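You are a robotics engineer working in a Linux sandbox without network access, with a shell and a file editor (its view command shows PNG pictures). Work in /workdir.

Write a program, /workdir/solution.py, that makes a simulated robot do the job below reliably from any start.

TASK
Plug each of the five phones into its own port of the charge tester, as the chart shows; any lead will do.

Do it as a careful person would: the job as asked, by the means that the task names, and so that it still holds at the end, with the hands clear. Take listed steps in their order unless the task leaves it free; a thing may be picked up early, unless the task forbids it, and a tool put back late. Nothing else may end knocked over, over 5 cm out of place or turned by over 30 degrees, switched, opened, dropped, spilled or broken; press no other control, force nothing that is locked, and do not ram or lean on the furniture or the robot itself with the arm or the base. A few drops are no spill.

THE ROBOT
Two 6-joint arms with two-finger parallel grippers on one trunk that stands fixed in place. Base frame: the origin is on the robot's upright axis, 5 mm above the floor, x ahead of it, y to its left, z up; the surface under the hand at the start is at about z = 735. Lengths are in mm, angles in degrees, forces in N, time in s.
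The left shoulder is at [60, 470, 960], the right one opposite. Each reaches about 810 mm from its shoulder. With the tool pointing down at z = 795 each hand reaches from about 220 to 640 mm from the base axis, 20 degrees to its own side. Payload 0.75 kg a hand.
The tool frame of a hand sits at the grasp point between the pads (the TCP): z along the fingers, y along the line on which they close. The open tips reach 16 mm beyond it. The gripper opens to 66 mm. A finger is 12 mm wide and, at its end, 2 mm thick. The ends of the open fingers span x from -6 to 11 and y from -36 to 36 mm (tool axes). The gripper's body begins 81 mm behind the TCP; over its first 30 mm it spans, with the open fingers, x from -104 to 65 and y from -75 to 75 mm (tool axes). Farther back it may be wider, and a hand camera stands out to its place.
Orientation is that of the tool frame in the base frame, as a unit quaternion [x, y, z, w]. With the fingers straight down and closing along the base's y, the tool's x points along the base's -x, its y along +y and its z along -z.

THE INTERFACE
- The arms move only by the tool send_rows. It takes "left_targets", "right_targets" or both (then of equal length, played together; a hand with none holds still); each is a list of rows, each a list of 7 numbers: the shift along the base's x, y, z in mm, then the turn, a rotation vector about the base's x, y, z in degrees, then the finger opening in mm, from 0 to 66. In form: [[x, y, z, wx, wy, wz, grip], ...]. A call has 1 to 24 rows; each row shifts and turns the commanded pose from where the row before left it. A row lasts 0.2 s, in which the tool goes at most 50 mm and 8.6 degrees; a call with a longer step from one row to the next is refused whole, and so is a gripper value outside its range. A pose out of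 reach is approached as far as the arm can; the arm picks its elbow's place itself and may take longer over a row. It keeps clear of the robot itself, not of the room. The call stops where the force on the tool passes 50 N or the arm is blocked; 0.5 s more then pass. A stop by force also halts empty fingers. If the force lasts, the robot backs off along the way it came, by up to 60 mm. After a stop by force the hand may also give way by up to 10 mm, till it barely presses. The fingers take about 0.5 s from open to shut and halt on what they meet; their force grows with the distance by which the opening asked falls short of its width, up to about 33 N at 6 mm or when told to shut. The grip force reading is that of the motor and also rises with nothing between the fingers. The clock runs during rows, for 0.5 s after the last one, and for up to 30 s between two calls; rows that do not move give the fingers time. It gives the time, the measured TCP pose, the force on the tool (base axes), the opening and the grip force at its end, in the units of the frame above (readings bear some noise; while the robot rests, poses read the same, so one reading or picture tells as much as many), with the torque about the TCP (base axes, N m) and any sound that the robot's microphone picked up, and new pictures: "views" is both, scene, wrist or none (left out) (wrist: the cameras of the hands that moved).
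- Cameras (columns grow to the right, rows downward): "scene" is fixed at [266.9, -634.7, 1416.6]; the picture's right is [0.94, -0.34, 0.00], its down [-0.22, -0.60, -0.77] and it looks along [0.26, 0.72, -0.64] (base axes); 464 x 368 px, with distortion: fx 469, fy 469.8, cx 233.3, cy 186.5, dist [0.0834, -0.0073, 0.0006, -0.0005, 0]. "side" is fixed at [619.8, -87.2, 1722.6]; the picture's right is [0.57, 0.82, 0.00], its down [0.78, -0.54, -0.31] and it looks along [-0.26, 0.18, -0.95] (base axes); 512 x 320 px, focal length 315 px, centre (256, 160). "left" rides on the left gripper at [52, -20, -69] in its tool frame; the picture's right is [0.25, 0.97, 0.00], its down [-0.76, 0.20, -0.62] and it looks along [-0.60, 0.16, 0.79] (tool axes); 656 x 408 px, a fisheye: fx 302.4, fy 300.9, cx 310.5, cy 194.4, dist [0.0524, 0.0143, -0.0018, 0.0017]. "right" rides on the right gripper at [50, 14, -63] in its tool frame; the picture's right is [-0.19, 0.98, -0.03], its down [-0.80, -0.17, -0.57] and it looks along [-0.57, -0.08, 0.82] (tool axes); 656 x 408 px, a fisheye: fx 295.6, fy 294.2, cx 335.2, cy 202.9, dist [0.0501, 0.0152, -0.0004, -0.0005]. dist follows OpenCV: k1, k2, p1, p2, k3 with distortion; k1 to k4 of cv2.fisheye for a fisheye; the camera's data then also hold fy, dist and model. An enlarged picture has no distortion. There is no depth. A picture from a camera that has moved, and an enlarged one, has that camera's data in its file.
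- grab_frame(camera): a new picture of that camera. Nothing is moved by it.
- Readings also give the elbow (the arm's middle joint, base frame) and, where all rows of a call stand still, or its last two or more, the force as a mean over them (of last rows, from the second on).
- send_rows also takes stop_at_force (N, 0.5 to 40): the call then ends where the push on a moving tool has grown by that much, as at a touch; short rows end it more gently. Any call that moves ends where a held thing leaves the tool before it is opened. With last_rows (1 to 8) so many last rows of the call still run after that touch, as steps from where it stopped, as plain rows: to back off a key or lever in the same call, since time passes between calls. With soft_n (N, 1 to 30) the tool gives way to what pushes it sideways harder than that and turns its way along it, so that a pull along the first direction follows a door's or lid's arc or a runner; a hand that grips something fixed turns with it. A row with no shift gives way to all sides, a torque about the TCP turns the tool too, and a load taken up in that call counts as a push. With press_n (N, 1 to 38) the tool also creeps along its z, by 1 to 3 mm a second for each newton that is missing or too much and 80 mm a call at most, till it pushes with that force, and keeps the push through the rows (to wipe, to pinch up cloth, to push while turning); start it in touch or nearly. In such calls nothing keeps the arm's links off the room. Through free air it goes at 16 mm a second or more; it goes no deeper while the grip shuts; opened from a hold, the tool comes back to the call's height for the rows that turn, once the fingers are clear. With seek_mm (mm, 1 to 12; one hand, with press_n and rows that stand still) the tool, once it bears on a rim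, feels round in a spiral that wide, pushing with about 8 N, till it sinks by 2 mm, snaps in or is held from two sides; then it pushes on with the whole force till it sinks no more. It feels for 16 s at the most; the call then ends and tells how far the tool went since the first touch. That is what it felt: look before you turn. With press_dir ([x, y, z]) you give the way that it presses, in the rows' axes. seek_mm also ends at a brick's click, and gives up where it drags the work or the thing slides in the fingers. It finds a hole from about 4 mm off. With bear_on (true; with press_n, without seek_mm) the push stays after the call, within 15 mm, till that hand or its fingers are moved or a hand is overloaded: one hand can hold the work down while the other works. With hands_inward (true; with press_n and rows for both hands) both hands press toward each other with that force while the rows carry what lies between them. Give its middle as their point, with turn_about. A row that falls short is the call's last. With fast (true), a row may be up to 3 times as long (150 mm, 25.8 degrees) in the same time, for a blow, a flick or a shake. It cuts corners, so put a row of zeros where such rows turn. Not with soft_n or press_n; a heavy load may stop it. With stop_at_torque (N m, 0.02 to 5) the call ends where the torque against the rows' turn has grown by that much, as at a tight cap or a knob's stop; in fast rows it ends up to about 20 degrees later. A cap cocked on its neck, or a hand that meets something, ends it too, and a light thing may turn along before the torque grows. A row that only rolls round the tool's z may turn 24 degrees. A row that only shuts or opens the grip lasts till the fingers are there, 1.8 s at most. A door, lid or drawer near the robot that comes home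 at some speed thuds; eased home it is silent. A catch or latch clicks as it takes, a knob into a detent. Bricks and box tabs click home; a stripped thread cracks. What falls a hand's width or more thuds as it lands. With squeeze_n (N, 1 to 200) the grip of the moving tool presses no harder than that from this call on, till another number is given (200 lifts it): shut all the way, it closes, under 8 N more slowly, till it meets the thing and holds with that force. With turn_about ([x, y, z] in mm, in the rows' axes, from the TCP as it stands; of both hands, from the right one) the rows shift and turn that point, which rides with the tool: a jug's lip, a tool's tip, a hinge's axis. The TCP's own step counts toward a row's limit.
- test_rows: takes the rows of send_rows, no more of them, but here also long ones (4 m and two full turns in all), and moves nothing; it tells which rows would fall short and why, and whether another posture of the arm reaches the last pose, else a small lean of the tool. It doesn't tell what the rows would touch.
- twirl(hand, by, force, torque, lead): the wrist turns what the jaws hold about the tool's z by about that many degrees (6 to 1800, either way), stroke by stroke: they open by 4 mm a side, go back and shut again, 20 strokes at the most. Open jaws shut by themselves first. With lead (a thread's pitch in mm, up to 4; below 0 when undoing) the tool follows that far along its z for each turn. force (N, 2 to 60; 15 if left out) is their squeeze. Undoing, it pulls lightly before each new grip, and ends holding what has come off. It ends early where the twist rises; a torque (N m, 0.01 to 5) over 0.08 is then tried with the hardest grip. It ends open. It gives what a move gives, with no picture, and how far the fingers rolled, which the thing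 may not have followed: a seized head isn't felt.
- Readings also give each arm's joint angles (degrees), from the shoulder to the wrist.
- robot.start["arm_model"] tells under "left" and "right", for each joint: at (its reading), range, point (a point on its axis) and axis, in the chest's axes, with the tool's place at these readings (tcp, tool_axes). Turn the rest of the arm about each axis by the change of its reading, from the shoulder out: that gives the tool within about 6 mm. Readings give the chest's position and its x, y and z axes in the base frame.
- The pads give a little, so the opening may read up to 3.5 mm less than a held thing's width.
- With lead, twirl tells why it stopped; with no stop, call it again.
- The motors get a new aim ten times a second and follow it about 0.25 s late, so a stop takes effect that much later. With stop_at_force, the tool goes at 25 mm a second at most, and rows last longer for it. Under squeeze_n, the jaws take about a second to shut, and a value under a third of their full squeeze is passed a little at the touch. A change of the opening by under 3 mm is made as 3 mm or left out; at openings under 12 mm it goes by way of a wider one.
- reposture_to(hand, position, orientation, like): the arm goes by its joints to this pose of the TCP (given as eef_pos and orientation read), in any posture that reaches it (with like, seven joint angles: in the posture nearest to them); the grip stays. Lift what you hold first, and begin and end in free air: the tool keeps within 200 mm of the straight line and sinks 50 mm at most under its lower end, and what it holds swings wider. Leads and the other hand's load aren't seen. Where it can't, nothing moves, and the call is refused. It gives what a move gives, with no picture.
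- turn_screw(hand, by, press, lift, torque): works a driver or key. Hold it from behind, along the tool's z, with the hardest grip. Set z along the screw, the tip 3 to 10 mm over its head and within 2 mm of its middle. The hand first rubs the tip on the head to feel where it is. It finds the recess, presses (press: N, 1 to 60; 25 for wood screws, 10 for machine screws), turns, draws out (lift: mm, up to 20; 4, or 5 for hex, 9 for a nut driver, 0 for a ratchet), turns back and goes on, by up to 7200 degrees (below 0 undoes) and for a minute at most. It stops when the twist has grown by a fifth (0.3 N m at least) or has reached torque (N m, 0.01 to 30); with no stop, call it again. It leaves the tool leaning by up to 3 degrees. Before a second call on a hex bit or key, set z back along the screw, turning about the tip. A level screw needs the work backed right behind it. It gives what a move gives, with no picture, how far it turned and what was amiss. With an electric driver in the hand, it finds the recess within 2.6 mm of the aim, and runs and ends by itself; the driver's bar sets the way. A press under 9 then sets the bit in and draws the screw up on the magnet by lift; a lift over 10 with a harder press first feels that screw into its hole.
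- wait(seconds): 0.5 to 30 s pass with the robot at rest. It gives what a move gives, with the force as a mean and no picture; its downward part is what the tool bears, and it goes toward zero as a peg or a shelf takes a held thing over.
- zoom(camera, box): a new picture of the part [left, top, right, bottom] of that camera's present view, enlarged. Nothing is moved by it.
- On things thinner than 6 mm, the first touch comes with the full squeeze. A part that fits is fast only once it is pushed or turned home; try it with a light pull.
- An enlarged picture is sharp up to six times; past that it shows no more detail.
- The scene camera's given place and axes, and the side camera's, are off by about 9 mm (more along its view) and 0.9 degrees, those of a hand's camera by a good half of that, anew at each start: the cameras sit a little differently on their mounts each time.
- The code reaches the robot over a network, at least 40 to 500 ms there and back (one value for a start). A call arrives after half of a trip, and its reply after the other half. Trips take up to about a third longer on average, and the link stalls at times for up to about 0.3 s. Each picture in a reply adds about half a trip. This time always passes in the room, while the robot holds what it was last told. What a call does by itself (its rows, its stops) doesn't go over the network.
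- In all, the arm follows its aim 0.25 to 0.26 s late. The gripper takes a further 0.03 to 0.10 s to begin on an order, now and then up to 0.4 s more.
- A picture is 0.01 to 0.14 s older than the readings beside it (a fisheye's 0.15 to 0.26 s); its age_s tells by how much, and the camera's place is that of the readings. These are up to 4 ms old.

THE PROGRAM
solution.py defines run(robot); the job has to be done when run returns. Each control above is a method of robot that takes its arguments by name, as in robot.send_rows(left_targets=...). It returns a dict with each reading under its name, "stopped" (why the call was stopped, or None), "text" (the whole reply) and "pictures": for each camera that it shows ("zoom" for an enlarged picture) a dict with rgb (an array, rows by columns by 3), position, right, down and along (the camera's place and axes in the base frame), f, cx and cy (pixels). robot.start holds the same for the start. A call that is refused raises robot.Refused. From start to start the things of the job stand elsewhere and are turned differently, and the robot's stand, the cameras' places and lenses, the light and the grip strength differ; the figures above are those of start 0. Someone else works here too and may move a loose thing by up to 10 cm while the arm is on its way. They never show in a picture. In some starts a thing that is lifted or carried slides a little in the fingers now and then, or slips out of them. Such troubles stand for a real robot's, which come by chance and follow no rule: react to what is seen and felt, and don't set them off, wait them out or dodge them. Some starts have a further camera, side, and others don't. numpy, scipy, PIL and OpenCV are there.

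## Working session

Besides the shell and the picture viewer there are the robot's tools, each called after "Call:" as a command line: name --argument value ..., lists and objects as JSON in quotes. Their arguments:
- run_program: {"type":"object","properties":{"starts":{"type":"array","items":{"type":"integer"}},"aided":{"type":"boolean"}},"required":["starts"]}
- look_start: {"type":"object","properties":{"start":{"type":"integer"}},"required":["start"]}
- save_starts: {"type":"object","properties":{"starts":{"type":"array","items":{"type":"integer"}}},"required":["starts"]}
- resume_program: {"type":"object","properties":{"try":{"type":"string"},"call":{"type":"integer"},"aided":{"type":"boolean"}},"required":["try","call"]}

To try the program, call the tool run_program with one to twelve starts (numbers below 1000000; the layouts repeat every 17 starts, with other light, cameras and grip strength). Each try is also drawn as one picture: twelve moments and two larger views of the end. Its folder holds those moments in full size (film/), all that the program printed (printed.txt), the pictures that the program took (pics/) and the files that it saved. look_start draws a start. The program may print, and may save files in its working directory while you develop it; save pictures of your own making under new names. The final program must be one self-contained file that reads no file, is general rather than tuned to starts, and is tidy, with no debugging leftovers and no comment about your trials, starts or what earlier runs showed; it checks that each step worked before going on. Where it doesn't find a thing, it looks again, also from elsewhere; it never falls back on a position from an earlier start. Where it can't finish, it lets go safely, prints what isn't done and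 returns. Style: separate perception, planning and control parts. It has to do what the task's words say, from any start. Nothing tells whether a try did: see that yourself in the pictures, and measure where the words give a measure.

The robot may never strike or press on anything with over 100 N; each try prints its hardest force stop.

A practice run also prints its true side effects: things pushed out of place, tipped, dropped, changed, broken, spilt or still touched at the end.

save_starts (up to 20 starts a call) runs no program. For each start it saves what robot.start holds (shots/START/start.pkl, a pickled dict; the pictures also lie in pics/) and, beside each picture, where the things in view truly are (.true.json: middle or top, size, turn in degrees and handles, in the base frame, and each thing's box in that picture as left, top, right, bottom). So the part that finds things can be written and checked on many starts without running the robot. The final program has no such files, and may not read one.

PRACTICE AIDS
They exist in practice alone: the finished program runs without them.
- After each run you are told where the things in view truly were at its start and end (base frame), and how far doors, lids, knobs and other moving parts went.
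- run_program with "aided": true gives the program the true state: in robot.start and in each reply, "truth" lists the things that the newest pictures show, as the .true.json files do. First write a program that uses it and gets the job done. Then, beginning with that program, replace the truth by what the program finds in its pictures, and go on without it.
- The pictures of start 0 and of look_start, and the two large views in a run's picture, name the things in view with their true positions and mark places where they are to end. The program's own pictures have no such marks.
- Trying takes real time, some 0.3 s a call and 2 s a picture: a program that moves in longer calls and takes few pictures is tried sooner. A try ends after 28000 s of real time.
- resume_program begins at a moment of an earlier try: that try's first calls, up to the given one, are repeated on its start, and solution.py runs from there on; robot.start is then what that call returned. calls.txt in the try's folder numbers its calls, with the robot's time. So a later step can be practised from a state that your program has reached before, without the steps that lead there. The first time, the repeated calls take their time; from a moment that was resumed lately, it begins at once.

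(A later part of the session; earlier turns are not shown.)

View /workdir/tmp/scene0.png

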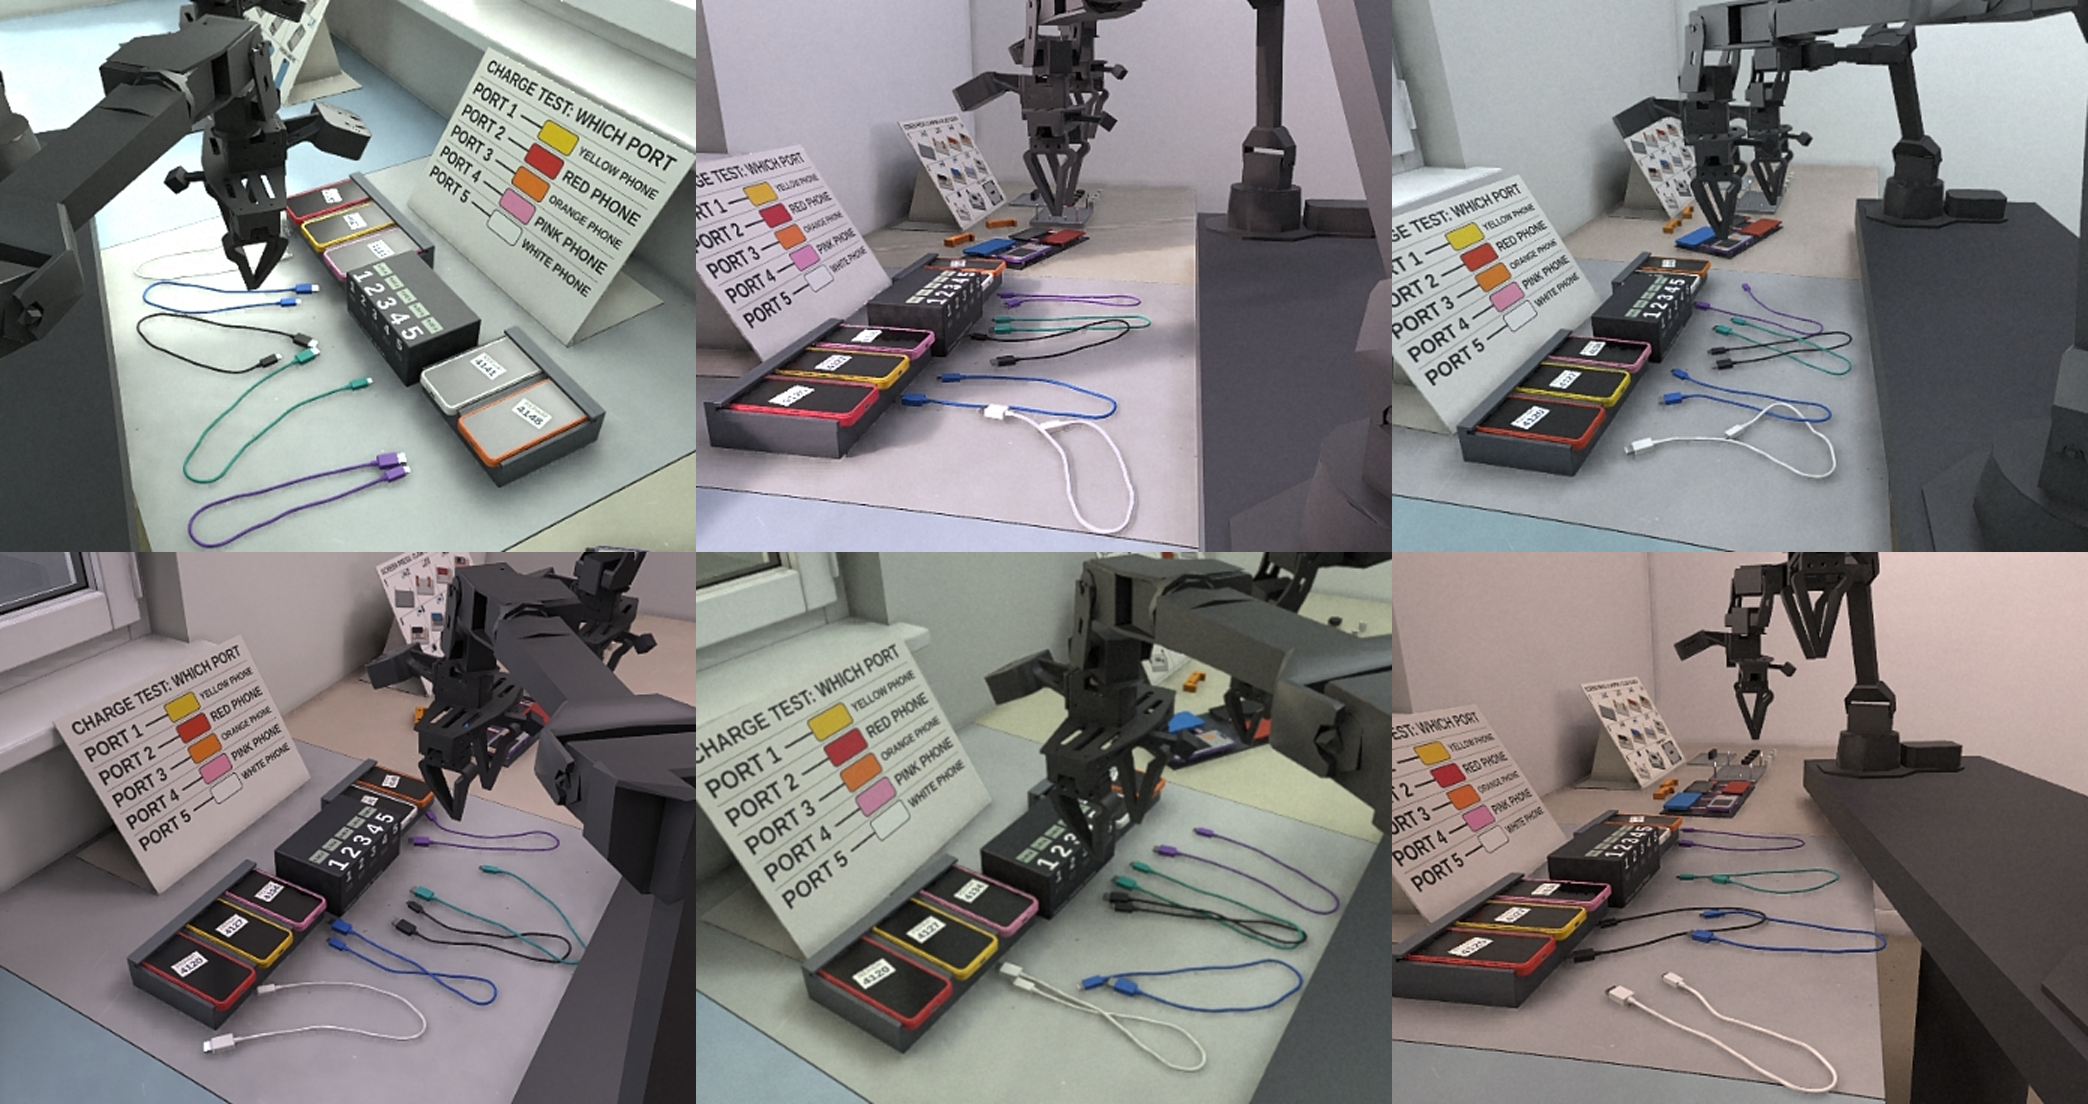

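View /workdir/tmp/scene1.png

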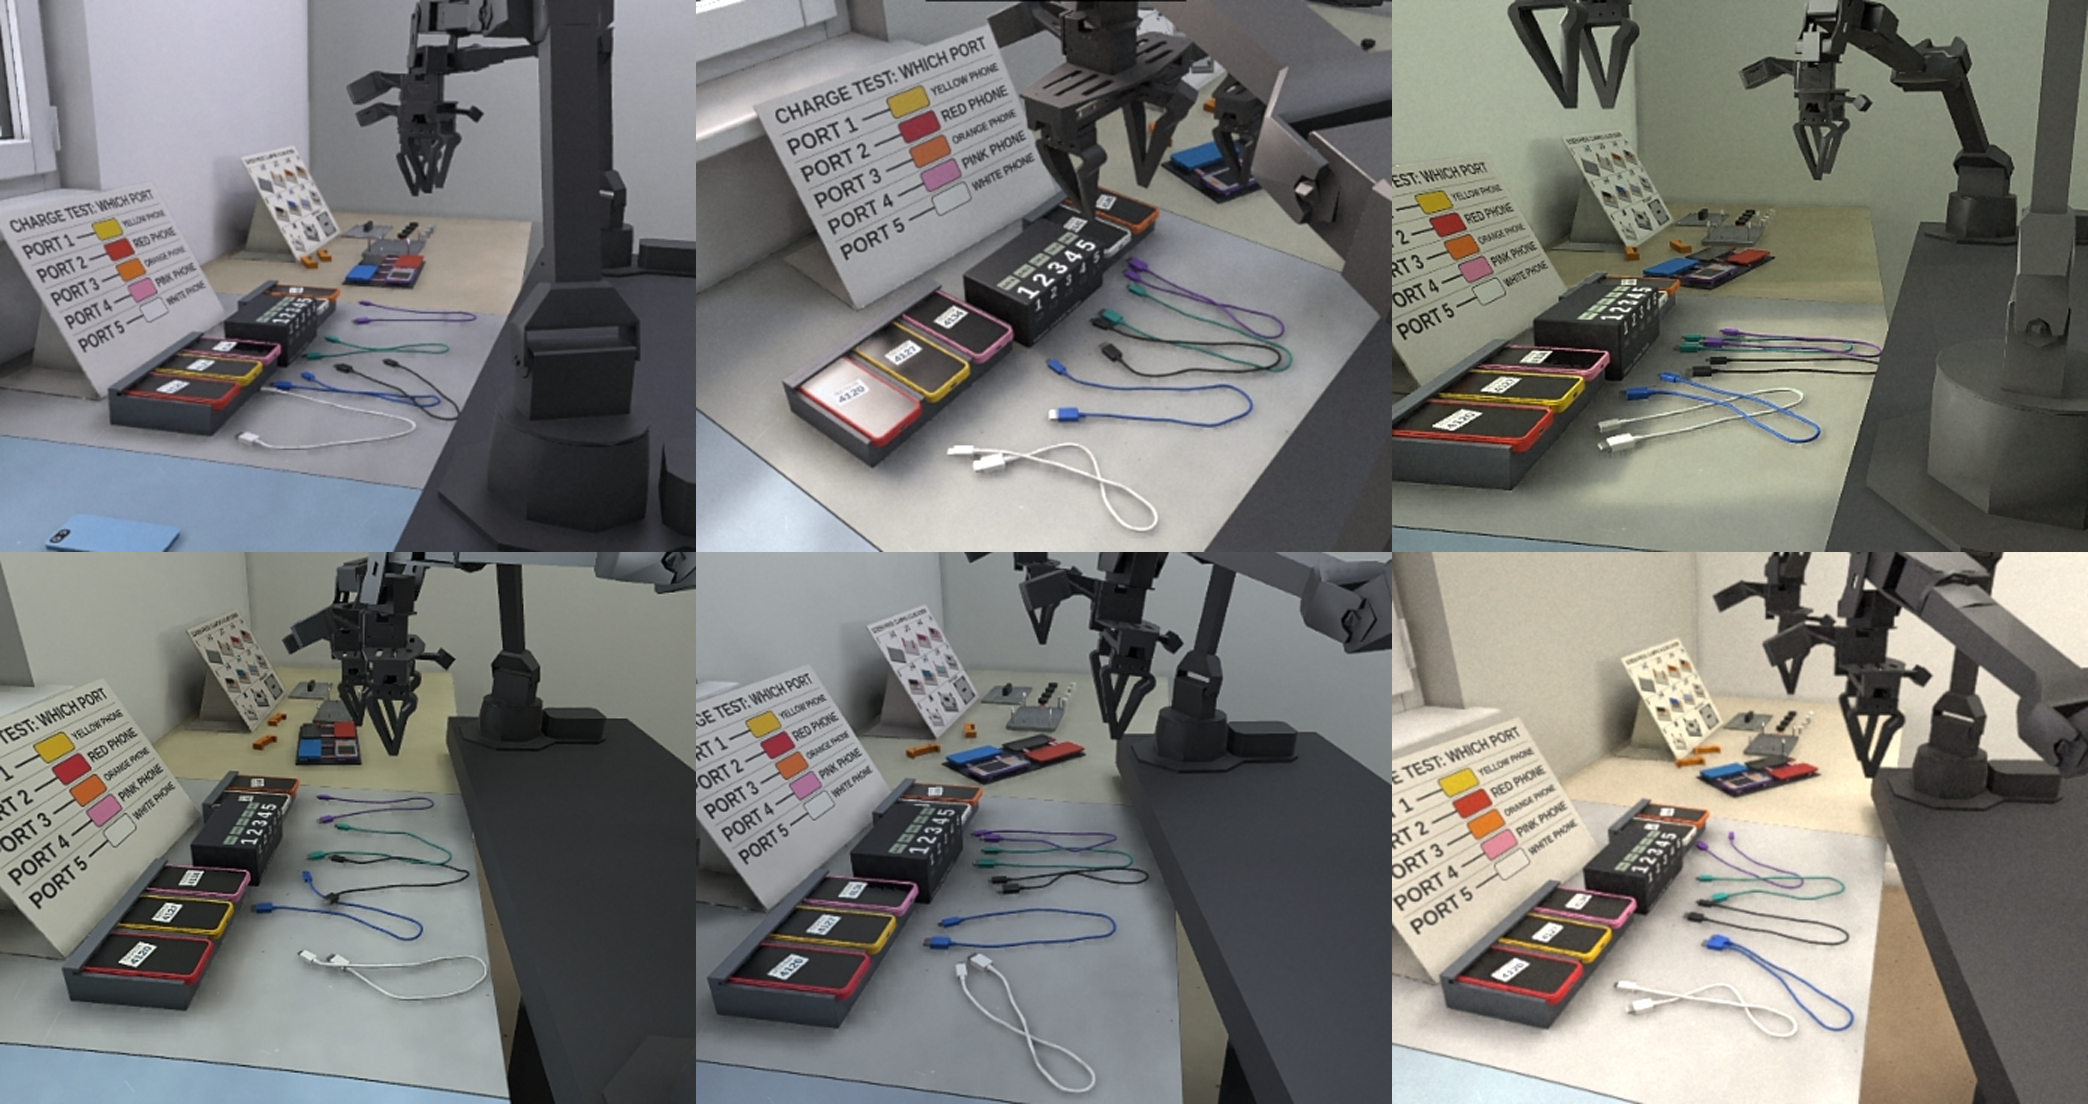

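View /workdir/tmp/scene2.png

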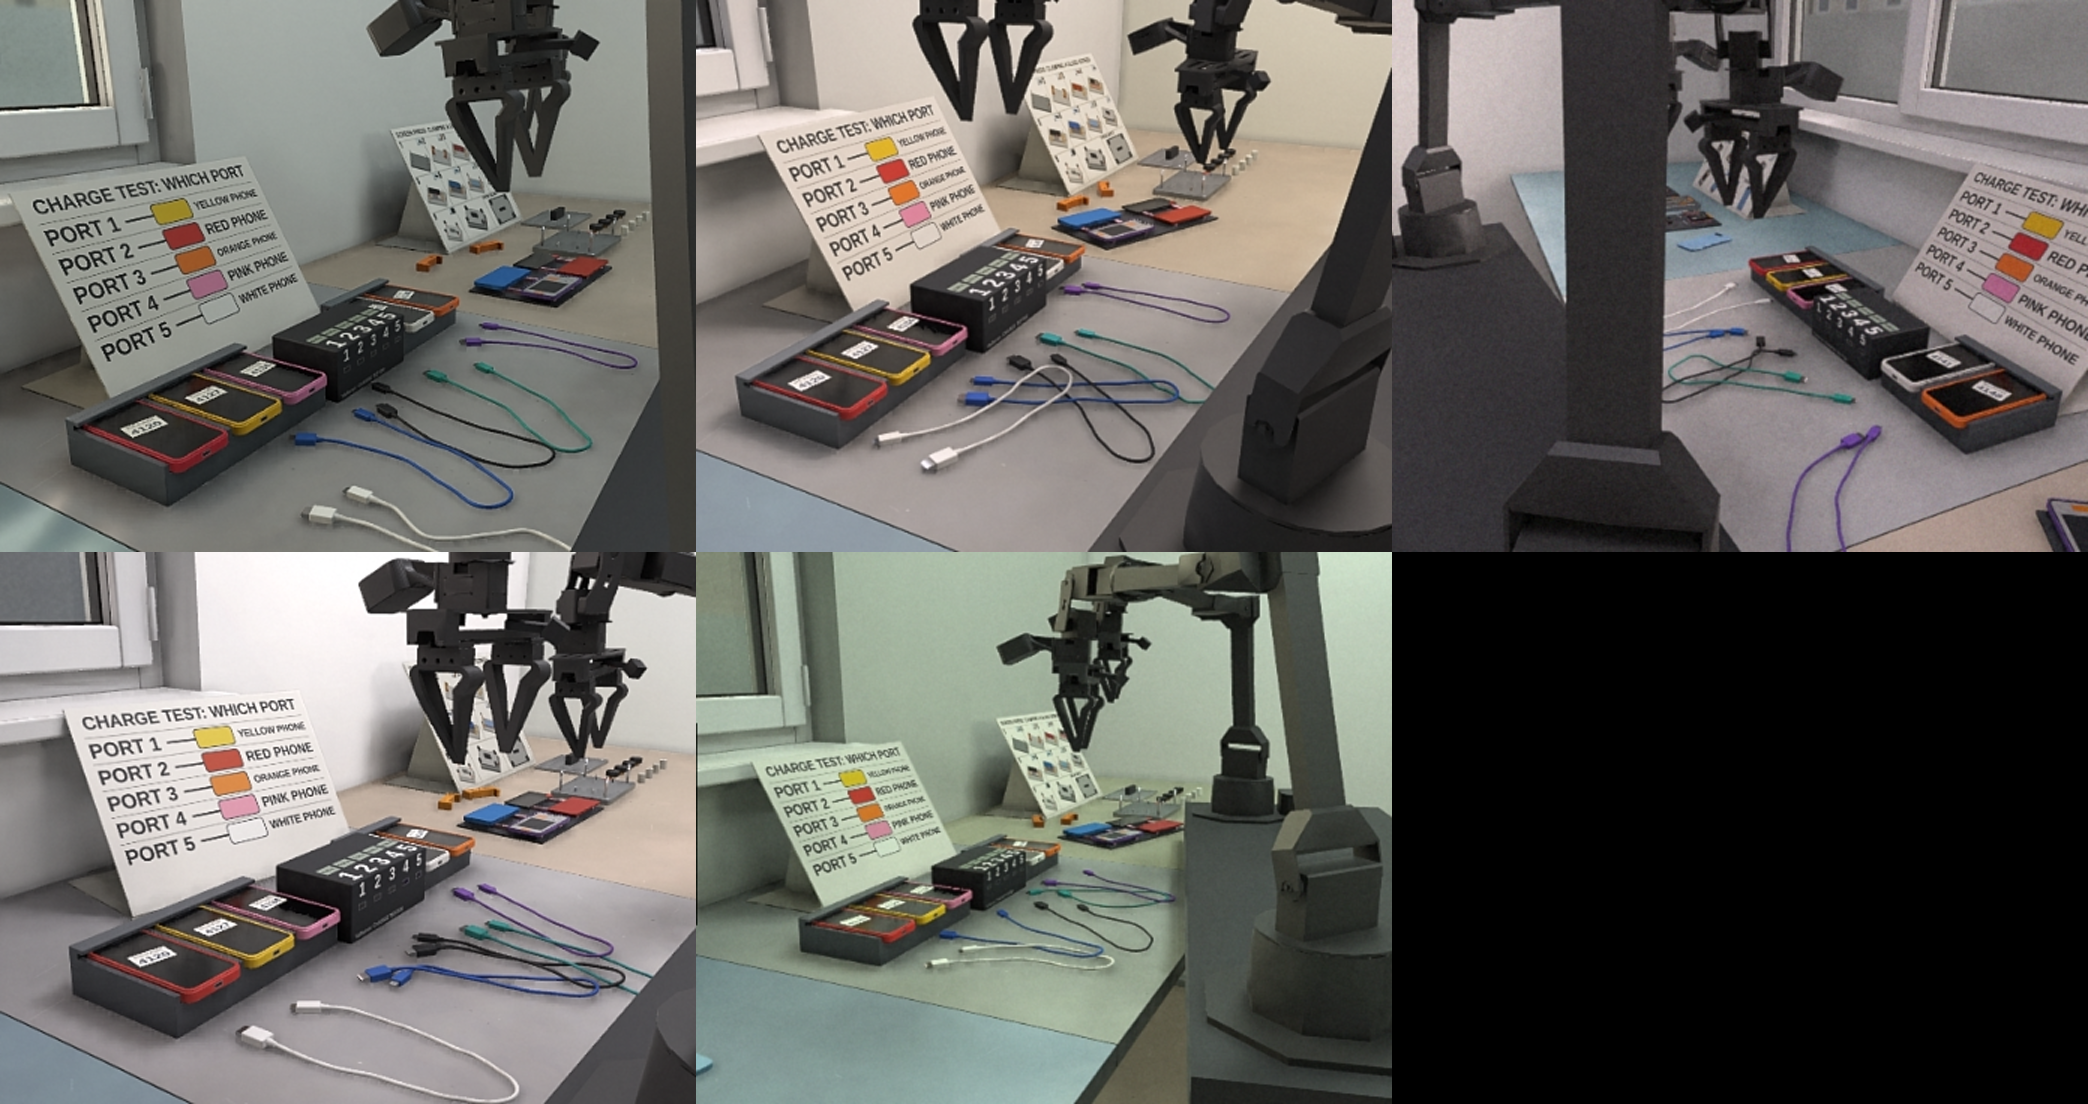

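```bash
cd /workdir && python3 -c "
import json,glob
for s in range(17):
    seen={}
    for f in sorted(glob.glob(f'shots/{s}/pics/*.true.json')):
        for t in json.load(open(f))['things']:
            seen[(t['name'],tuple(t['centre']))]=t
    print('---',s)
    for (n,c),t in seen.items():
        if 'charging lead' in n: continue
        print('  ',n,c,t.get('size'),t.get('yaw'),t.get('tilt'),t.get('foot_top_z'), {k:v for k,v in t.items() if k not in ('name','centre','size','yaw','tilt','foot_top_z','box')})
"

```

```text
--- 0
   wide lead plug (456.0, 302.0, 739.0) [16.0, 9.0, 41.0] -94.0 90 [735.0, 744.0] {}
   slim lead plug (438.0, 236.0, 739.0) [12.0, 8.0, 36.0] -87.0 90 [735.0, 743.0] {}
   wide lead plug (450.0, 151.0, 739.0) [16.0, 9.0, 41.0] -108.0 90 [735.0, 744.0] {}
   slim lead plug (419.0, 131.0, 739.0) [12.0, 8.0, 36.0] -105.0 90 [735.0, 743.0] {}
   wide lead plug (417.0, 48.0, 739.0) [16.0, 9.0, 41.0] -138.0 90 [735.0, 744.0] {}
   slim lead plug (363.0, 27.0, 739.0) [12.0, 8.0, 36.0] -78.0 90 [735.0, 743.0] {}
   wide lead plug (411.0, 17.0, 739.0) [16.0, 9.0, 41.0] -76.0 90 [735.0, 744.0] {}
   slim lead plug (461.0, -53.0, 739.0) [12.0, 8.0, 36.0] -90.0 90 [735.0, 743.0] {}
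   wide lead plug (453.0, -175.0, 739.0) [16.0, 9.0, 41.0] -100.0 90 [735.0, 744.0] {}
   slim lead plug (453.0, -193.0, 739.0) [12.0, 8.0, 36.0] -86.0 90 [735.0, 743.0] {}
   cased phone (550.0, 232.0, 775.0) [68.0, 140.0, 13.0] -82.0 0 [768.0, 781.0] {}
--- 1
   wide lead plug (398.0, 159.0, 747.0) [16.0, 9.0, 42.0] -102.0 87 [741.0, 752.0] {}
   slim lead plug (330.0, 178.0, 745.0) [12.0, 8.0, 37.0] -56.0 90 [741.0, 749.0] {}
   wide lead plug (504.0, 149.0, 746.0) [16.0, 9.0, 42.0] -87.0 90 [741.0, 751.0] {}
   slim lead plug (481.0, 84.0, 745.0) [12.0, 8.0, 37.0] -71.0 90 [741.0, 749.0] {}
   wide lead plug (427.0, 22.0, 746.0) [16.0, 9.0, 42.0] -61.0 90 [741.0, 751.0] {}
   slim lead plug (488.0, -53.0, 745.0) [12.0, 8.0, 37.0] -99.0 90 [741.0, 749.0] {}
   wide lead plug (462.0, -86.0, 746.0) [16.0, 9.0, 42.0] -73.0 90 [741.0, 751.0] {}
   slim lead plug (473.0, -129.0, 745.0) [12.0, 8.0, 37.0] -73.0 90 [741.0, 749.0] {}
   wide lead plug (479.0, -203.0, 746.0) [16.0, 9.0, 42.0] -39.0 90 [741.0, 751.0] {}
   slim lead plug (500.0, -249.0, 745.0) [12.0, 8.0, 37.0] -78.0 90 [741.0, 749.0] {}
   cased phone (588.0, 72.0, 782.0) [69.0, 142.0, 13.0] -90.0 0 [775.0, 788.0] {}
--- 2
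   wide lead plug (471.0, 313.0, 753.0) [16.0, 9.0, 42.0] -59.0 90 [749.0, 758.0] {}
   slim lead plug (361.0, 268.0, 753.0) [12.0, 8.0, 37.0] -40.0 90 [749.0, 758.0] {}
   wide lead plug (459.0, 210.0, 753.0) [16.0, 9.0, 42.0] -66.0 90 [749.0, 758.0] {}
   slim lead plug (463.0, 147.0, 753.0) [12.0, 8.0, 37.0] -120.0 90 [749.0, 756.0] {}
   wide lead plug (402.0, 110.0, 753.0) [16.0, 9.0, 42.0] -66.0 90 [749.0, 758.0] {}
   slim lead plug (419.0, 70.0, 753.0) [12.0, 8.0, 37.0] -70.0 88 [749.0, 757.0] {}
   wide lead plug (423.0, 1.0, 753.0) [16.0, 9.0, 42.0] -114.0 90 [749.0, 758.0] {}
   slim lead plug (400.0, -37.0, 753.0) [12.0, 8.0, 37.0] -114.0 90 [749.0, 756.0] {}
   wide lead plug (479.0, -90.0, 753.0) [16.0, 9.0, 42.0] -110.0 90 [749.0, 758.0] {}
   slim lead plug (408.0, -189.0, 753.0) [12.0, 8.0, 37.0] -155.0 90 [749.0, 756.0] {}
   cased phone (564.0, -110.0, 789.0) [69.0, 142.0, 13.0] -94.0 0 [782.0, 796.0] {}
--- 3
   wide lead plug (507.0, 360.0, 739.0) [17.0, 10.0, 44.0] -42.0 90 [735.0, 744.0] {}
   slim lead plug (514.0, 267.0, 738.0) [12.0, 7.0, 36.0] -44.0 90 [735.0, 742.0] {}
   wide lead plug (494.0, 120.0, 739.0) [17.0, 10.0, 44.0] -90.0 90 [735.0, 744.0] {}
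   slim lead plug (481.0, 151.0, 738.0) [12.0, 7.0, 36.0] -91.0 90 [735.0, 742.0] {}
   wide lead plug (417.0, 71.0, 739.0) [17.0, 10.0, 44.0] -97.0 90 [735.0, 744.0] {}
   slim lead plug (424.0, 26.0, 739.0) [12.0, 7.0, 36.0] -108.0 86 [734.0, 744.0] {}
   wide lead plug (428.0, -7.0, 739.0) [17.0, 10.0, 44.0] -92.0 90 [735.0, 744.0] {}
   slim lead plug (366.0, -117.0, 738.0) [12.0, 7.0, 36.0] -73.0 90 [735.0, 742.0] {}
   wide lead plug (492.0, -123.0, 739.0) [17.0, 10.0, 44.0] -64.0 90 [735.0, 744.0] {}
   slim lead plug (512.0, -199.0, 738.0) [12.0, 7.0, 36.0] -128.0 90 [735.0, 742.0] {}
   cased phone (586.0, 151.0, 774.0) [67.0, 138.0, 13.0] -90.0 0 [767.0, 780.0] {}
--- 4
   wide lead plug (486.0, 210.0, 746.0) [16.0, 9.0, 41.0] -81.0 90 [741.0, 750.0] {}
   slim lead plug (459.0, 220.0, 745.0) [12.0, 8.0, 37.0] -86.0 90 [741.0, 749.0] {}
   wide lead plug (361.0, 160.0, 746.0) [16.0, 9.0, 41.0] -83.0 90 [741.0, 750.0] {}
   slim lead plug (396.0, 173.0, 745.0) [12.0, 8.0, 37.0] -35.0 90 [741.0, 749.0] {}
   wide lead plug (443.0, 24.0, 746.0) [16.0, 9.0, 41.0] -66.0 90 [741.0, 750.0] {}
   slim lead plug (428.0, 36.0, 745.0) [12.0, 8.0, 37.0] -67.0 90 [741.0, 749.0] {}
   wide lead plug (450.0, -10.0, 746.0) [16.0, 9.0, 41.0] -90.0 90 [741.0, 750.0] {}
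   slim lead plug (448.0, -54.0, 745.0) [12.0, 8.0, 37.0] -90.0 90 [741.0, 749.0] {}
   wide lead plug (435.0, -107.0, 746.0) [16.0, 9.0, 41.0] -76.0 90 [741.0, 750.0] {}
   slim lead plug (408.0, -181.0, 745.0) [12.0, 8.0, 37.0] -86.0 90 [741.0, 749.0] {}
   cased phone (569.0, -113.0, 782.0) [70.0, 144.0, 14.0] -90.0 0 [775.0, 789.0] {}
--- 5
   wide lead plug (508.0, 272.0, 746.0) [16.0, 9.0, 41.0] -132.0 90 [741.0, 750.0] {}
   slim lead plug (455.0, 245.0, 745.0) [12.0, 8.0, 36.0] -137.0 89 [741.0, 749.0] {}
   wide lead plug (424.0, 140.0, 746.0) [16.0, 9.0, 41.0] -118.0 90 [741.0, 750.0] {}
   slim lead plug (410.0, 74.0, 745.0) [12.0, 8.0, 36.0] -81.0 89 [741.0, 749.0] {}
   wide lead plug (564.0, 181.0, 746.0) [16.0, 9.0, 41.0] -73.0 90 [741.0, 750.0] {}
   slim lead plug (548.0, 92.0, 745.0) [12.0, 8.0, 36.0] -64.0 90 [741.0, 749.0] {}
   wide lead plug (395.0, -56.0, 746.0) [16.0, 9.0, 41.0] -125.0 90 [741.0, 750.0] {}
   slim lead plug (447.0, -72.0, 745.0) [12.0, 8.0, 36.0] -93.0 90 [741.0, 749.0] {}
   wide lead plug (453.0, -244.0, 746.0) [16.0, 9.0, 41.0] -111.0 90 [741.0, 750.0] {}
   slim lead plug (449.0, -336.0, 745.0) [12.0, 8.0, 36.0] -106.0 90 [741.0, 749.0] {}
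   cased phone (552.0, -194.0, 781.0) [68.0, 139.0, 13.0] -104.0 0 [774.0, 787.0] {}
--- 6
   wide lead plug (454.0, 292.0, 740.0) [16.0, 9.0, 41.0] -107.0 90 [735.0, 744.0] {}
   slim lead plug (497.0, 140.0, 739.0) [12.0, 8.0, 38.0] -84.0 90 [735.0, 743.0] {}
   wide lead plug (486.0, 116.0, 740.0) [16.0, 9.0, 41.0] -79.0 90 [735.0, 744.0] {}
   slim lead plug (464.0, 67.0, 739.0) [12.0, 8.0, 38.0] -127.0 88 [735.0, 744.0] {}
   wide lead plug (422.0, 14.0, 740.0) [16.0, 9.0, 41.0] -114.0 90 [735.0, 744.0] {}
   slim lead plug (358.0, -36.0, 739.0) [12.0, 8.0, 38.0] -117.0 90 [735.0, 743.0] {}
   wide lead plug (489.0, -20.0, 740.0) [16.0, 9.0, 41.0] -60.0 90 [735.0, 744.0] {}
   slim lead plug (490.0, -115.0, 739.0) [12.0, 8.0, 38.0] -113.0 90 [735.0, 743.0] {}
   wide lead plug (474.0, -237.0, 740.0) [16.0, 9.0, 41.0] -50.0 90 [735.0, 744.0] {}
   slim lead plug (506.0, -359.0, 739.0) [12.0, 8.0, 38.0] -106.0 90 [735.0, 743.0] {}
   cased phone (603.0, -177.0, 776.0) [70.0, 144.0, 14.0] -86.0 0 [769.0, 783.0] {}
--- 7
   wide lead plug (429.0, 362.0, 747.0) [16.0, 9.0, 42.0] -35.0 90 [743.0, 752.0] {}
   slim lead plug (465.0, 370.0, 748.0) [12.0, 8.0, 36.0] -54.0 86 [742.0, 753.0] {}
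   wide lead plug (409.0, 255.0, 747.0) [16.0, 9.0, 42.0] -49.0 90 [743.0, 752.0] {}
   slim lead plug (470.0, 200.0, 747.0) [12.0, 8.0, 36.0] -98.0 90 [743.0, 750.0] {}
   wide lead plug (432.0, 134.0, 747.0) [16.0, 9.0, 42.0] -106.0 90 [743.0, 752.0] {}
   slim lead plug (476.0, 97.0, 747.0) [12.0, 8.0, 36.0] -86.0 89 [743.0, 751.0] {}
   wide lead plug (473.0, 77.0, 747.0) [16.0, 9.0, 42.0] -91.0 90 [743.0, 752.0] {}
   slim lead plug (480.0, 6.0, 747.0) [12.0, 8.0, 36.0] -91.0 90 [743.0, 750.0] {}
   wide lead plug (514.0, -45.0, 747.0) [16.0, 9.0, 42.0] -96.0 90 [743.0, 752.0] {}
   slim lead plug (505.0, -19.0, 747.0) [12.0, 8.0, 36.0] -98.0 89 [743.0, 751.0] {}
   cased phone (604.0, -25.0, 783.0) [68.0, 140.0, 13.0] -88.0 0 [776.0, 789.0] {}
--- 8
   wide lead plug (423.0, 368.0, 752.0) [17.0, 9.0, 43.0] -45.0 90 [748.0, 757.0] {}
   slim lead plug (452.0, 334.0, 751.0) [12.0, 8.0, 37.0] -45.0 90 [748.0, 755.0] {}
   wide lead plug (459.0, 252.0, 752.0) [17.0, 9.0, 43.0] -62.0 90 [748.0, 757.0] {}
   slim lead plug (441.0, 194.0, 751.0) [12.0, 8.0, 37.0] -104.0 90 [748.0, 755.0] {}
   wide lead plug (409.0, 165.0, 752.0) [17.0, 9.0, 43.0] -67.0 90 [748.0, 757.0] {}
   slim lead plug (401.0, 119.0, 751.0) [12.0, 8.0, 37.0] -68.0 90 [748.0, 755.0] {}
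   wide lead plug (456.0, 89.0, 752.0) [17.0, 9.0, 43.0] -74.0 90 [748.0, 757.0] {}
   slim lead plug (466.0, 46.0, 751.0) [12.0, 8.0, 37.0] -74.0 90 [748.0, 755.0] {}
   wide lead plug (429.0, 58.0, 752.0) [17.0, 9.0, 43.0] -82.0 90 [748.0, 757.0] {}
   slim lead plug (421.0, 3.0, 752.0) [12.0, 8.0, 37.0] -92.0 89 [748.0, 756.0] {}
   cased phone (544.0, 436.0, 788.0) [69.0, 141.0, 13.0] -82.0 0 [781.0, 794.0] {}
--- 9
   wide lead plug (389.0, 187.0, 743.0) [15.0, 9.0, 39.0] -127.0 90 [739.0, 747.0] {}
   slim lead plug (431.0, 179.0, 744.0) [12.0, 8.0, 36.0] -127.0 85 [738.0, 749.0] {}
   wide lead plug (511.0, 75.0, 743.0) [15.0, 9.0, 39.0] -84.0 90 [739.0, 747.0] {}
   slim lead plug (456.0, -12.0, 743.0) [12.0, 8.0, 36.0] -159.0 90 [739.0, 746.0] {}
   wide lead plug (412.0, 52.0, 747.0) [15.0, 9.0, 39.0] -29.0 100 [740.0, 755.0] {}
   slim lead plug (410.0, -71.0, 743.0) [12.0, 8.0, 36.0] -105.0 90 [739.0, 746.0] {}
   wide lead plug (448.0, -78.0, 743.0) [15.0, 9.0, 39.0] -67.0 90 [739.0, 747.0] {}
   slim lead plug (408.0, -186.0, 743.0) [12.0, 8.0, 36.0] -104.0 90 [739.0, 746.0] {}
   wide lead plug (443.0, -215.0, 743.0) [15.0, 9.0, 39.0] -57.0 90 [739.0, 747.0] {}
   slim lead plug (456.0, -315.0, 743.0) [12.0, 8.0, 36.0] -100.0 90 [739.0, 746.0] {}
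   cased phone (585.0, -207.0, 778.0) [68.0, 140.0, 13.0] -94.0 0 [772.0, 785.0] {}
--- 10
   wide lead plug (433.0, 49.0, 750.0) [16.0, 9.0, 42.0] -135.0 90 [746.0, 755.0] {}
   slim lead plug (456.0, 65.0, 750.0) [12.0, 8.0, 36.0] -171.0 89 [746.0, 754.0] {}
   wide lead plug (488.0, 6.0, 750.0) [16.0, 9.0, 42.0] -97.0 90 [746.0, 755.0] {}
   slim lead plug (478.0, -42.0, 749.0) [12.0, 8.0, 36.0] -68.0 90 [746.0, 753.0] {}
   wide lead plug (399.0, -124.0, 750.0) [16.0, 9.0, 42.0] -83.0 89 [746.0, 755.0] {}
   slim lead plug (415.0, -152.0, 750.0) [12.0, 8.0, 36.0] -82.0 92 [745.0, 754.0] {}
   wide lead plug (437.0, -204.0, 750.0) [16.0, 9.0, 42.0] -95.0 90 [746.0, 755.0] {}
   slim lead plug (430.0, -248.0, 749.0) [12.0, 8.0, 36.0] -92.0 90 [746.0, 753.0] {}
   wide lead plug (431.0, -292.0, 750.0) [16.0, 9.0, 42.0] -97.0 90 [746.0, 755.0] {}
   slim lead plug (450.0, -314.0, 749.0) [12.0, 8.0, 36.0] -73.0 90 [746.0, 753.0] {}
   cased phone (525.0, -404.0, 785.0) [68.0, 140.0, 13.0] -102.0 0 [779.0, 792.0] {}
--- 11
   wide lead plug (544.0, 90.0, 747.0) [15.0, 9.0, 40.0] -66.0 90 [743.0, 751.0] {}
   slim lead plug (572.0, 55.0, 747.0) [12.0, 8.0, 36.0] -101.0 87 [742.0, 752.0] {}
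   wide lead plug (467.0, -44.0, 747.0) [15.0, 9.0, 40.0] -101.0 90 [743.0, 751.0] {}
   slim lead plug (459.0, -58.0, 746.0) [12.0, 8.0, 36.0] -114.0 90 [743.0, 750.0] {}
   wide lead plug (505.0, -112.0, 747.0) [15.0, 9.0, 40.0] -103.0 90 [743.0, 751.0] {}
   slim lead plug (493.0, -155.0, 746.0) [12.0, 8.0, 36.0] -103.0 90 [743.0, 750.0] {}
   wide lead plug (474.0, -174.0, 747.0) [15.0, 9.0, 40.0] -61.0 90 [743.0, 751.0] {}
   slim lead plug (502.0, -235.0, 746.0) [12.0, 8.0, 36.0] -86.0 90 [743.0, 750.0] {}
   wide lead plug (526.0, -359.0, 747.0) [15.0, 9.0, 40.0] -142.0 90 [743.0, 751.0] {}
   slim lead plug (472.0, -411.0, 746.0) [12.0, 8.0, 36.0] -175.0 90 [743.0, 750.0] {}
   cased phone (609.0, -344.0, 782.0) [68.0, 139.0, 13.0] -102.0 0 [776.0, 789.0] {}
--- 12
   wide lead plug (415.0, 152.0, 745.0) [15.0, 9.0, 39.0] -75.0 90 [741.0, 749.0] {}
   slim lead plug (401.0, 107.0, 745.0) [12.0, 8.0, 38.0] -91.0 90 [741.0, 749.0] {}
   wide lead plug (510.0, 45.0, 745.0) [15.0, 9.0, 39.0] -63.0 90 [741.0, 749.0] {}
   slim lead plug (483.0, -37.0, 745.0) [12.0, 8.0, 38.0] -101.0 90 [741.0, 749.0] {}
   wide lead plug (465.0, -60.0, 745.0) [15.0, 9.0, 39.0] -114.0 90 [741.0, 749.0] {}
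   slim lead plug (502.0, -113.0, 745.0) [12.0, 8.0, 38.0] -102.0 90 [741.0, 749.0] {}
   wide lead plug (457.0, -181.0, 745.0) [15.0, 9.0, 39.0] -105.0 90 [741.0, 749.0] {}
   slim lead plug (412.0, -238.0, 745.0) [12.0, 8.0, 38.0] -113.0 90 [741.0, 749.0] {}
   wide lead plug (463.0, -319.0, 745.0) [15.0, 9.0, 39.0] -57.0 90 [741.0, 749.0] {}
   slim lead plug (466.0, -397.0, 745.0) [12.0, 8.0, 38.0] -80.0 90 [741.0, 749.0] {}
   cased phone (587.0, -355.0, 782.0) [71.0, 146.0, 14.0] -93.0 0 [775.0, 789.0] {}
--- 13
   wide lead plug (407.0, 402.0, 745.0) [17.0, 9.0, 43.0] -20.0 90 [741.0, 750.0] {}
   slim lead plug (476.0, 402.0, 744.0) [12.0, 7.0, 36.0] -39.0 90 [741.0, 748.0] {}
   wide lead plug (445.0, 291.0, 745.0) [17.0, 9.0, 43.0] -63.0 90 [741.0, 750.0] {}
   slim lead plug (463.0, 251.0, 744.0) [12.0, 7.0, 36.0] -64.0 90 [741.0, 748.0] {}
   wide lead plug (450.0, 192.0, 746.0) [17.0, 9.0, 43.0] -108.0 88 [740.0, 751.0] {}
   slim lead plug (413.0, 158.0, 745.0) [12.0, 7.0, 36.0] -116.0 87 [740.0, 750.0] {}
   wide lead plug (451.0, 115.0, 745.0) [17.0, 9.0, 43.0] -91.0 90 [741.0, 750.0] {}
   slim lead plug (419.0, 72.0, 744.0) [12.0, 7.0, 36.0] -86.0 90 [741.0, 748.0] {}
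   wide lead plug (509.0, -50.0, 745.0) [17.0, 9.0, 43.0] -70.0 90 [741.0, 750.0] {}
   slim lead plug (493.0, -84.0, 744.0) [12.0, 7.0, 36.0] -77.0 90 [741.0, 748.0] {}
   cased phone (598.0, -29.0, 780.0) [67.0, 138.0, 13.0] -86.0 0 [773.0, 786.0] {}
--- 14
   wide lead plug (520.0, 239.0, 753.0) [15.0, 8.0, 38.0] -64.0 90 [749.0, 757.0] {}
   slim lead plug (538.0, 147.0, 753.0) [12.0, 8.0, 37.0] -105.0 90 [749.0, 757.0] {}
   wide lead plug (437.0, 65.0, 753.0) [15.0, 8.0, 38.0] -132.0 90 [749.0, 757.0] {}
   slim lead plug (402.0, 75.0, 753.0) [12.0, 8.0, 37.0] -94.0 90 [749.0, 757.0] {}
   wide lead plug (451.0, 17.0, 754.0) [15.0, 8.0, 38.0] -30.0 86 [748.0, 760.0] {}
   slim lead plug (464.0, -35.0, 755.0) [12.0, 8.0, 37.0] -110.0 79 [748.0, 763.0] {}
   wide lead plug (435.0, -98.0, 754.0) [15.0, 8.0, 38.0] -138.0 86 [748.0, 760.0] {}
   slim lead plug (462.0, -174.0, 753.0) [12.0, 8.0, 37.0] -136.0 90 [749.0, 757.0] {}
   wide lead plug (414.0, -251.0, 753.0) [15.0, 8.0, 38.0] -85.0 90 [749.0, 757.0] {}
   slim lead plug (447.0, -252.0, 753.0) [12.0, 8.0, 37.0] -65.0 90 [749.0, 757.0] {}
   cased phone (589.0, -216.0, 789.0) [69.0, 142.0, 13.0] -96.0 0 [783.0, 796.0] {}
--- 15
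   wide lead plug (476.0, 421.0, 735.0) [17.0, 9.0, 43.0] -86.0 90 [730.0, 740.0] {}
   slim lead plug (475.0, 350.0, 734.0) [12.0, 8.0, 38.0] -52.0 90 [730.0, 738.0] {}
   wide lead plug (462.0, 253.0, 736.0) [17.0, 9.0, 43.0] -29.0 86 [730.0, 742.0] {}
   slim lead plug (438.0, 243.0, 734.0) [12.0, 8.0, 38.0] 4.0 90 [730.0, 738.0] {}
   wide lead plug (456.0, 171.0, 735.0) [17.0, 9.0, 43.0] -32.0 89 [730.0, 740.0] {}
   slim lead plug (470.0, 139.0, 734.0) [12.0, 8.0, 38.0] -64.0 90 [730.0, 738.0] {}
   wide lead plug (433.0, 89.0, 735.0) [17.0, 9.0, 43.0] -95.0 90 [730.0, 740.0] {}
   slim lead plug (420.0, 53.0, 735.0) [12.0, 8.0, 38.0] -92.0 88 [730.0, 739.0] {}
   wide lead plug (509.0, -13.0, 735.0) [17.0, 9.0, 43.0] -109.0 90 [730.0, 740.0] {}
   slim lead plug (493.0, -54.0, 734.0) [12.0, 8.0, 38.0] -109.0 90 [730.0, 738.0] {}
   cased phone (623.0, -12.0, 772.0) [71.0, 146.0, 14.0] -87.0 0 [765.0, 778.0] {}
--- 16
   wide lead plug (505.0, 226.0, 748.0) [15.0, 8.0, 38.0] -61.0 90 [743.0, 752.0] {}
   slim lead plug (478.0, 168.0, 747.0) [12.0, 7.0, 36.0] -59.0 90 [743.0, 751.0] {}
   wide lead plug (528.0, 118.0, 748.0) [15.0, 8.0, 38.0] -97.0 90 [743.0, 752.0] {}
   slim lead plug (469.0, 8.0, 747.0) [12.0, 7.0, 36.0] -142.0 90 [743.0, 751.0] {}
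   wide lead plug (414.0, -44.0, 748.0) [15.0, 8.0, 38.0] -137.0 90 [743.0, 752.0] {}
   slim lead plug (344.0, -45.0, 747.0) [12.0, 7.0, 36.0] -144.0 89 [743.0, 751.0] {}
   wide lead plug (386.0, -116.0, 748.0) [15.0, 8.0, 38.0] -132.0 90 [743.0, 752.0] {}
   slim lead plug (440.0, -118.0, 747.0) [12.0, 7.0, 36.0] -54.0 90 [743.0, 751.0] {}
   wide lead plug (422.0, -178.0, 748.0) [15.0, 8.0, 38.0] -86.0 90 [743.0, 752.0] {}
   slim lead plug (360.0, -262.0, 747.0) [12.0, 7.0, 36.0] -138.0 90 [743.0, 751.0] {}
   cased phone (589.0, 35.0, 782.0) [67.0, 137.0, 13.0] -105.0 0 [776.0, 789.0] {}
```

```bash
cd /workdir && cat > solution.py <<'EOF'
import numpy as np, time, pickle
from scipy.spatial.transform import Rotation as Rot
DOWN = np.array([[-1,0,0],[0,1,0],[0,0,-1.]])
def run(robot):
    st = {'r': robot.start}
    def pose(h):
        r = st['r']
        return np.array(r[h+'_eef_pos']), Rot.from_quat(r[h+'_orientation']).as_matrix()
    def send(h, rows, **k):
        t=time.time()
        r = robot.send_rows(**{h+'_targets': [list(map(float,x)) for x in rows]}, **k)
        st['r'] = r
        print('  sum', np.round(np.sum(rows,0)[:6],1), '->', r[h+'_eef_pos'], np.round(Rot.from_matrix(pose(h)[1]@DOWN.T).as_rotvec(degrees=True),2), 'F', r[h+'_contact_force'], r['stopped'], 't', r['t'], 'real', round(time.time()-t,2))
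        return r
    def goto(h, p, R, g, **k):
        p0, R0 = pose(h)
        d = np.array(p)-p0; w = Rot.from_matrix(R@R0.T).as_rotvec(degrees=True)
        n = int(max(1, np.ceil(np.linalg.norm(d)/30), np.ceil(np.linalg.norm(w)/6)))
        print('goto', p)
        return send(h, [list(d/n)+list(w/n)+[g]]*n, **k)
    print(robot.start.keys())
    print([a for a in dir(robot) if not a.startswith('_')])
    goto('left', [330, 330, 1000], DOWN, 66)
    r = goto('right', [450, 20, 830], DOWN, 66, views='wrist')
    print(r['text']); print(r.keys()); print(r.get('truth'))
    z = robot.zoom(camera='right', box=[228,130,428,330])
    print(z['text'], {k:(v.shape if k=='rgb' else v) for k,v in z['pictures']['zoom'].items()}, z.keys())
    r = goto('right', [470, 20, 795], DOWN, 66, views='wrist')
    z = robot.zoom(camera='right', box=[228,200,428,400])
    z = robot.zoom(camera='right', box=[280,240,390,308])
    print({k:(v.shape if k=='rgb' else v) for k,v in z['pictures']['zoom'].items()})
    z = robot.zoom(camera='right', box=[0,0,656,408])
    print({k:(v.shape if k=='rgb' else v) for k,v in z['pictures']['zoom'].items()})
    for d in ([0,0,0],[0,1,0],[0,1,0],[0,1,0],[0,1,0],[0,1,0],[0,-1,0],[0,-1,0],[0,-1,0],[0,-1,0],[0,-1,0],[0,-1,0],[0,0,1],[0,0,1],[0,0,1],[0,0,1],[0,0,1],[0,0,2],[0,0,2],[0,0,2],[0,0,-1],[0,0,-1],[0,0,-1],[0,0,-2],[0,0,-2],[0,0,-2],[1,0,0],[1,0,0],[1,0,0],[1,0,0],[-1,0,0],[-1,0,0],[-1,0,0],[-1,0,0],[-1,0,0],[-1,0,0]):
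        r=send('right', [d+[0,0,0,66]])
        print('     ', r['right_joint angles'])
    r = goto('right', [485, -110, 795], DOWN, 66, views='wrist')
    z = robot.zoom(camera='right', box=[228,200,428,400])
    r = goto('right', [440, -175, 800], DOWN, 66, views='wrist')
    z = robot.zoom(camera='right', box=[228,80,428,280])
    r = send('right', [[0,0,0,0,0,0,0]], views='both')
    z = robot.zoom(camera='right', box=[228,100,428,300])
EOF
```

```text
(no output)
```

Call:
run_program --starts '[0]' --aided true

```text
start 0: the program ran to its end; ended at 40 s after 49 calls; force stops 0; side effects: none; picture: runs/002_start0/film.png
truly, at the start (base frame, mm): white charging lead middle [319.0, 278.0, 737.0]; wide lead plug middle [456.0, 302.0, 739.0], turned -94.0 degrees; slim lead plug middle [438.0, 236.0, 739.0], turned -87.0 degrees; blue charging lead middle [314.0, 186.0, 737.0]; wide lead plug middle [450.0, 151.0, 739.0], turned -108.0 degrees; slim lead plug middle [419.0, 131.0, 739.0], turned -105.0 degrees; black charging lead middle [287.0, 105.0, 737.0]; wide lead plug middle [417.0, 48.0, 739.0], turned -138.0 degrees; slim lead plug middle [363.0, 27.0, 739.0], turned -78.0 degrees; teal charging lead middle [319.0, -62.0, 737.0]; wide lead plug middle [411.0, 17.0, 739.0], turned -76.0 degrees; slim lead plug middle [461.0, -53.0, 739.0], turned -90.0 degrees; purple charging lead middle [324.0, -180.0, 737.0]; wide lead plug middle [453.0, -175.0, 739.0], turned -100.0 degrees; slim lead plug middle [453.0, -193.0, 739.0], turned -86.0 degrees; cased phone middle [550.0, 232.0, 775.0], turned -82.0 degrees
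truly, at the end (base frame, mm): white charging lead middle [319.0, 278.0, 737.0]; wide lead plug middle [456.0, 302.0, 739.0], turned -94.0 degrees; slim lead plug middle [438.0, 236.0, 739.0], turned -87.0 degrees; blue charging lead middle [314.0, 186.0, 737.0]; wide lead plug middle [450.0, 151.0, 739.0], turned -108.0 degrees; slim lead plug middle [419.0, 131.0, 739.0], turned -105.0 degrees; black charging lead middle [287.0, 105.0, 737.0]; wide lead plug middle [417.0, 48.0, 739.0], turned -138.0 degrees; slim lead plug middle [363.0, 27.0, 739.0], turned -78.0 degrees; teal charging lead middle [319.0, -62.0, 737.0]; wide lead plug middle [411.0, 17.0, 739.0], turned -76.0 degrees; slim lead plug middle [461.0, -53.0, 739.0], turned -90.0 degrees; purple charging lead middle [324.0, -180.0, 737.0]; wide lead plug middle [453.0, -175.0, 739.0], turned -100.0 degrees; slim lead plug middle [453.0, -193.0, 739.0], turned -86.0 degrees; cased phone middle [597.0, -120.0, 775.0], turned -82.0 degrees
l 0.42
      [51.6, 66.9, 0.0, 17.3, 0.1, 96.7, 51.5]
  sum [ 0  0 -2  0  0  0] -> [429.6, -3.2, 854.2] [-0.46  0.46  0.11] F [2.4, 3.3, -0.1] None t 25.6 real 0.43
      [51.6, 66.9, 0.0, 17.3, 0.1, 96.5, 51.5]
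  sum [ 0  0 -2  0  0  0] -> [429.2, -3.7, 849.2] [-0.69  0.57  0.11] F [-2.4, -3.8, -1.1] None t 26.3 real 0.41
      [51.6, 66.9, 0.0, 18.2, 0.1, 95.9, 51.5]
  sum [ 0  0 -2  0  0  0] -> [429.1, -3.5, 846.6] [-0.69  0.69  0.  ] F [5.4, 6.0, -0.6] None t 27.2 real 0.44
      [51.6, 66.6, 0.0, 19.3, 0.1, 95.1, 51.5]
  sum [1 0 0 0 0 0] -> [429.1, -3.5, 846.5] [-0.69  0.69  0.11] F [3.3, 4.2, 0.0] None t 28.0 real 0.43
      [51.6, 66.6, 0.0, 19.3, 0.1, 95.1, 51.5]
  sum [1 0 0 0 0 0] -> [430.5, -1.7, 854.9] [-0.11  0.11  0.11] F [-5.3, -4.3, 0.5] None t 28.8 real 0.56
      [51.6, 67.0, 0.0, 16.9, 0.1, 96.3, 51.5]
  sum [1 0 0 0 0 0] -> [431.6, -1.9, 855.9] [0.   0.11 0.11] F [-3.3, -4.5, 0.6] None t 29.7 real 0.47
      [51.5, 67.4, 0.0, 15.8, 0.1, 96.8, 51.4]
  sum [1 0 0 0 0 0] -> [432.2, -2.4, 855.7] [0.   0.11 0.11] F [-3.6, -4.1, 1.2] None t 30.5 real 0.44
      [51.5, 67.9, 0.0, 14.9, 0.1, 97.3, 51.4]
  sum [-1  0  0  0  0  0] -> [432.2, -2.4, 855.7] [0.   0.11 0.11] F [-2.7, -3.5, 0.3] None t 31.4 real 0.47
      [51.5, 67.9, 0.0, 14.9, 0.1, 97.3, 51.4]
  sum [-1  0  0  0  0  0] -> [431.5, -3.2, 849.3] [-0.46  0.46  0.  ] F [1.3, 3.3, -1.5] None t 32.2 real 0.41
      [51.5, 68.2, 0.0, 15.5, 0.1, 97.0, 51.4]
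  sum [-1  0  0  0  0  0] -> [429.5, -5.7, 837.5] [-1.26  1.15  0.  ] F [6.6, 8.4, -1.8] None t 33.2 real 0.5
      [51.5, 67.3, 0.0, 19.7, 0.1, 94.8, 51.4]
  sum [-1  0  0  0  0  0] -> [429.4, -6.0, 838.5] [-1.26  1.03  0.  ] F [7.9, 10.2, -3.1] None t 34.0 real 0.55
      [51.5, 66.8, 0.0, 20.5, 0.1, 94.4, 51.4]
  sum [-1  0  0  0  0  0] -> [428.9, -6.6, 838.2] [-1.26  1.15  0.  ] F [8.3, 10.8, -2.3] None t 34.8 real 0.41
      [51.5, 66.2, 0.0, 21.6, 0.1, 93.9, 51.4]
  sum [-1  0  0  0  0  0] -> [428.5, -7.2, 838.7] [-1.26  1.15  0.  ] F [9.5, 12.0, -1.4] None t 35.7 real 0.43
      [51.5, 65.5, 0.0, 22.8, 0.1, 93.4, 51.4]
goto [485, -110, 795]
  sum [  56.5 -102.8  -43.7    1.3   -1.1    0. ] -> [480.1, -109.3, 797.6] [ 0.34  0.11 -0.23] F [8.7, 7.9, -2.4] None t 37.3 real 1.4
goto [440, -175, 800]
  sum [-40.1 -65.7   2.4  -0.3  -0.1   0.2] -> [440.0, -174.7, 805.8] [ 0.69 -0.11  0.  ] F [6.4, 6.0, -2.9] None t 38.8 real 1.25
  sum [0 0 0 0 0 0] -> [439.8, -175.1, 805.8] [ 0.57 -0.11  0.34] F [5.1, 4.8, -3.8] None t 40.2 real 1.26
```

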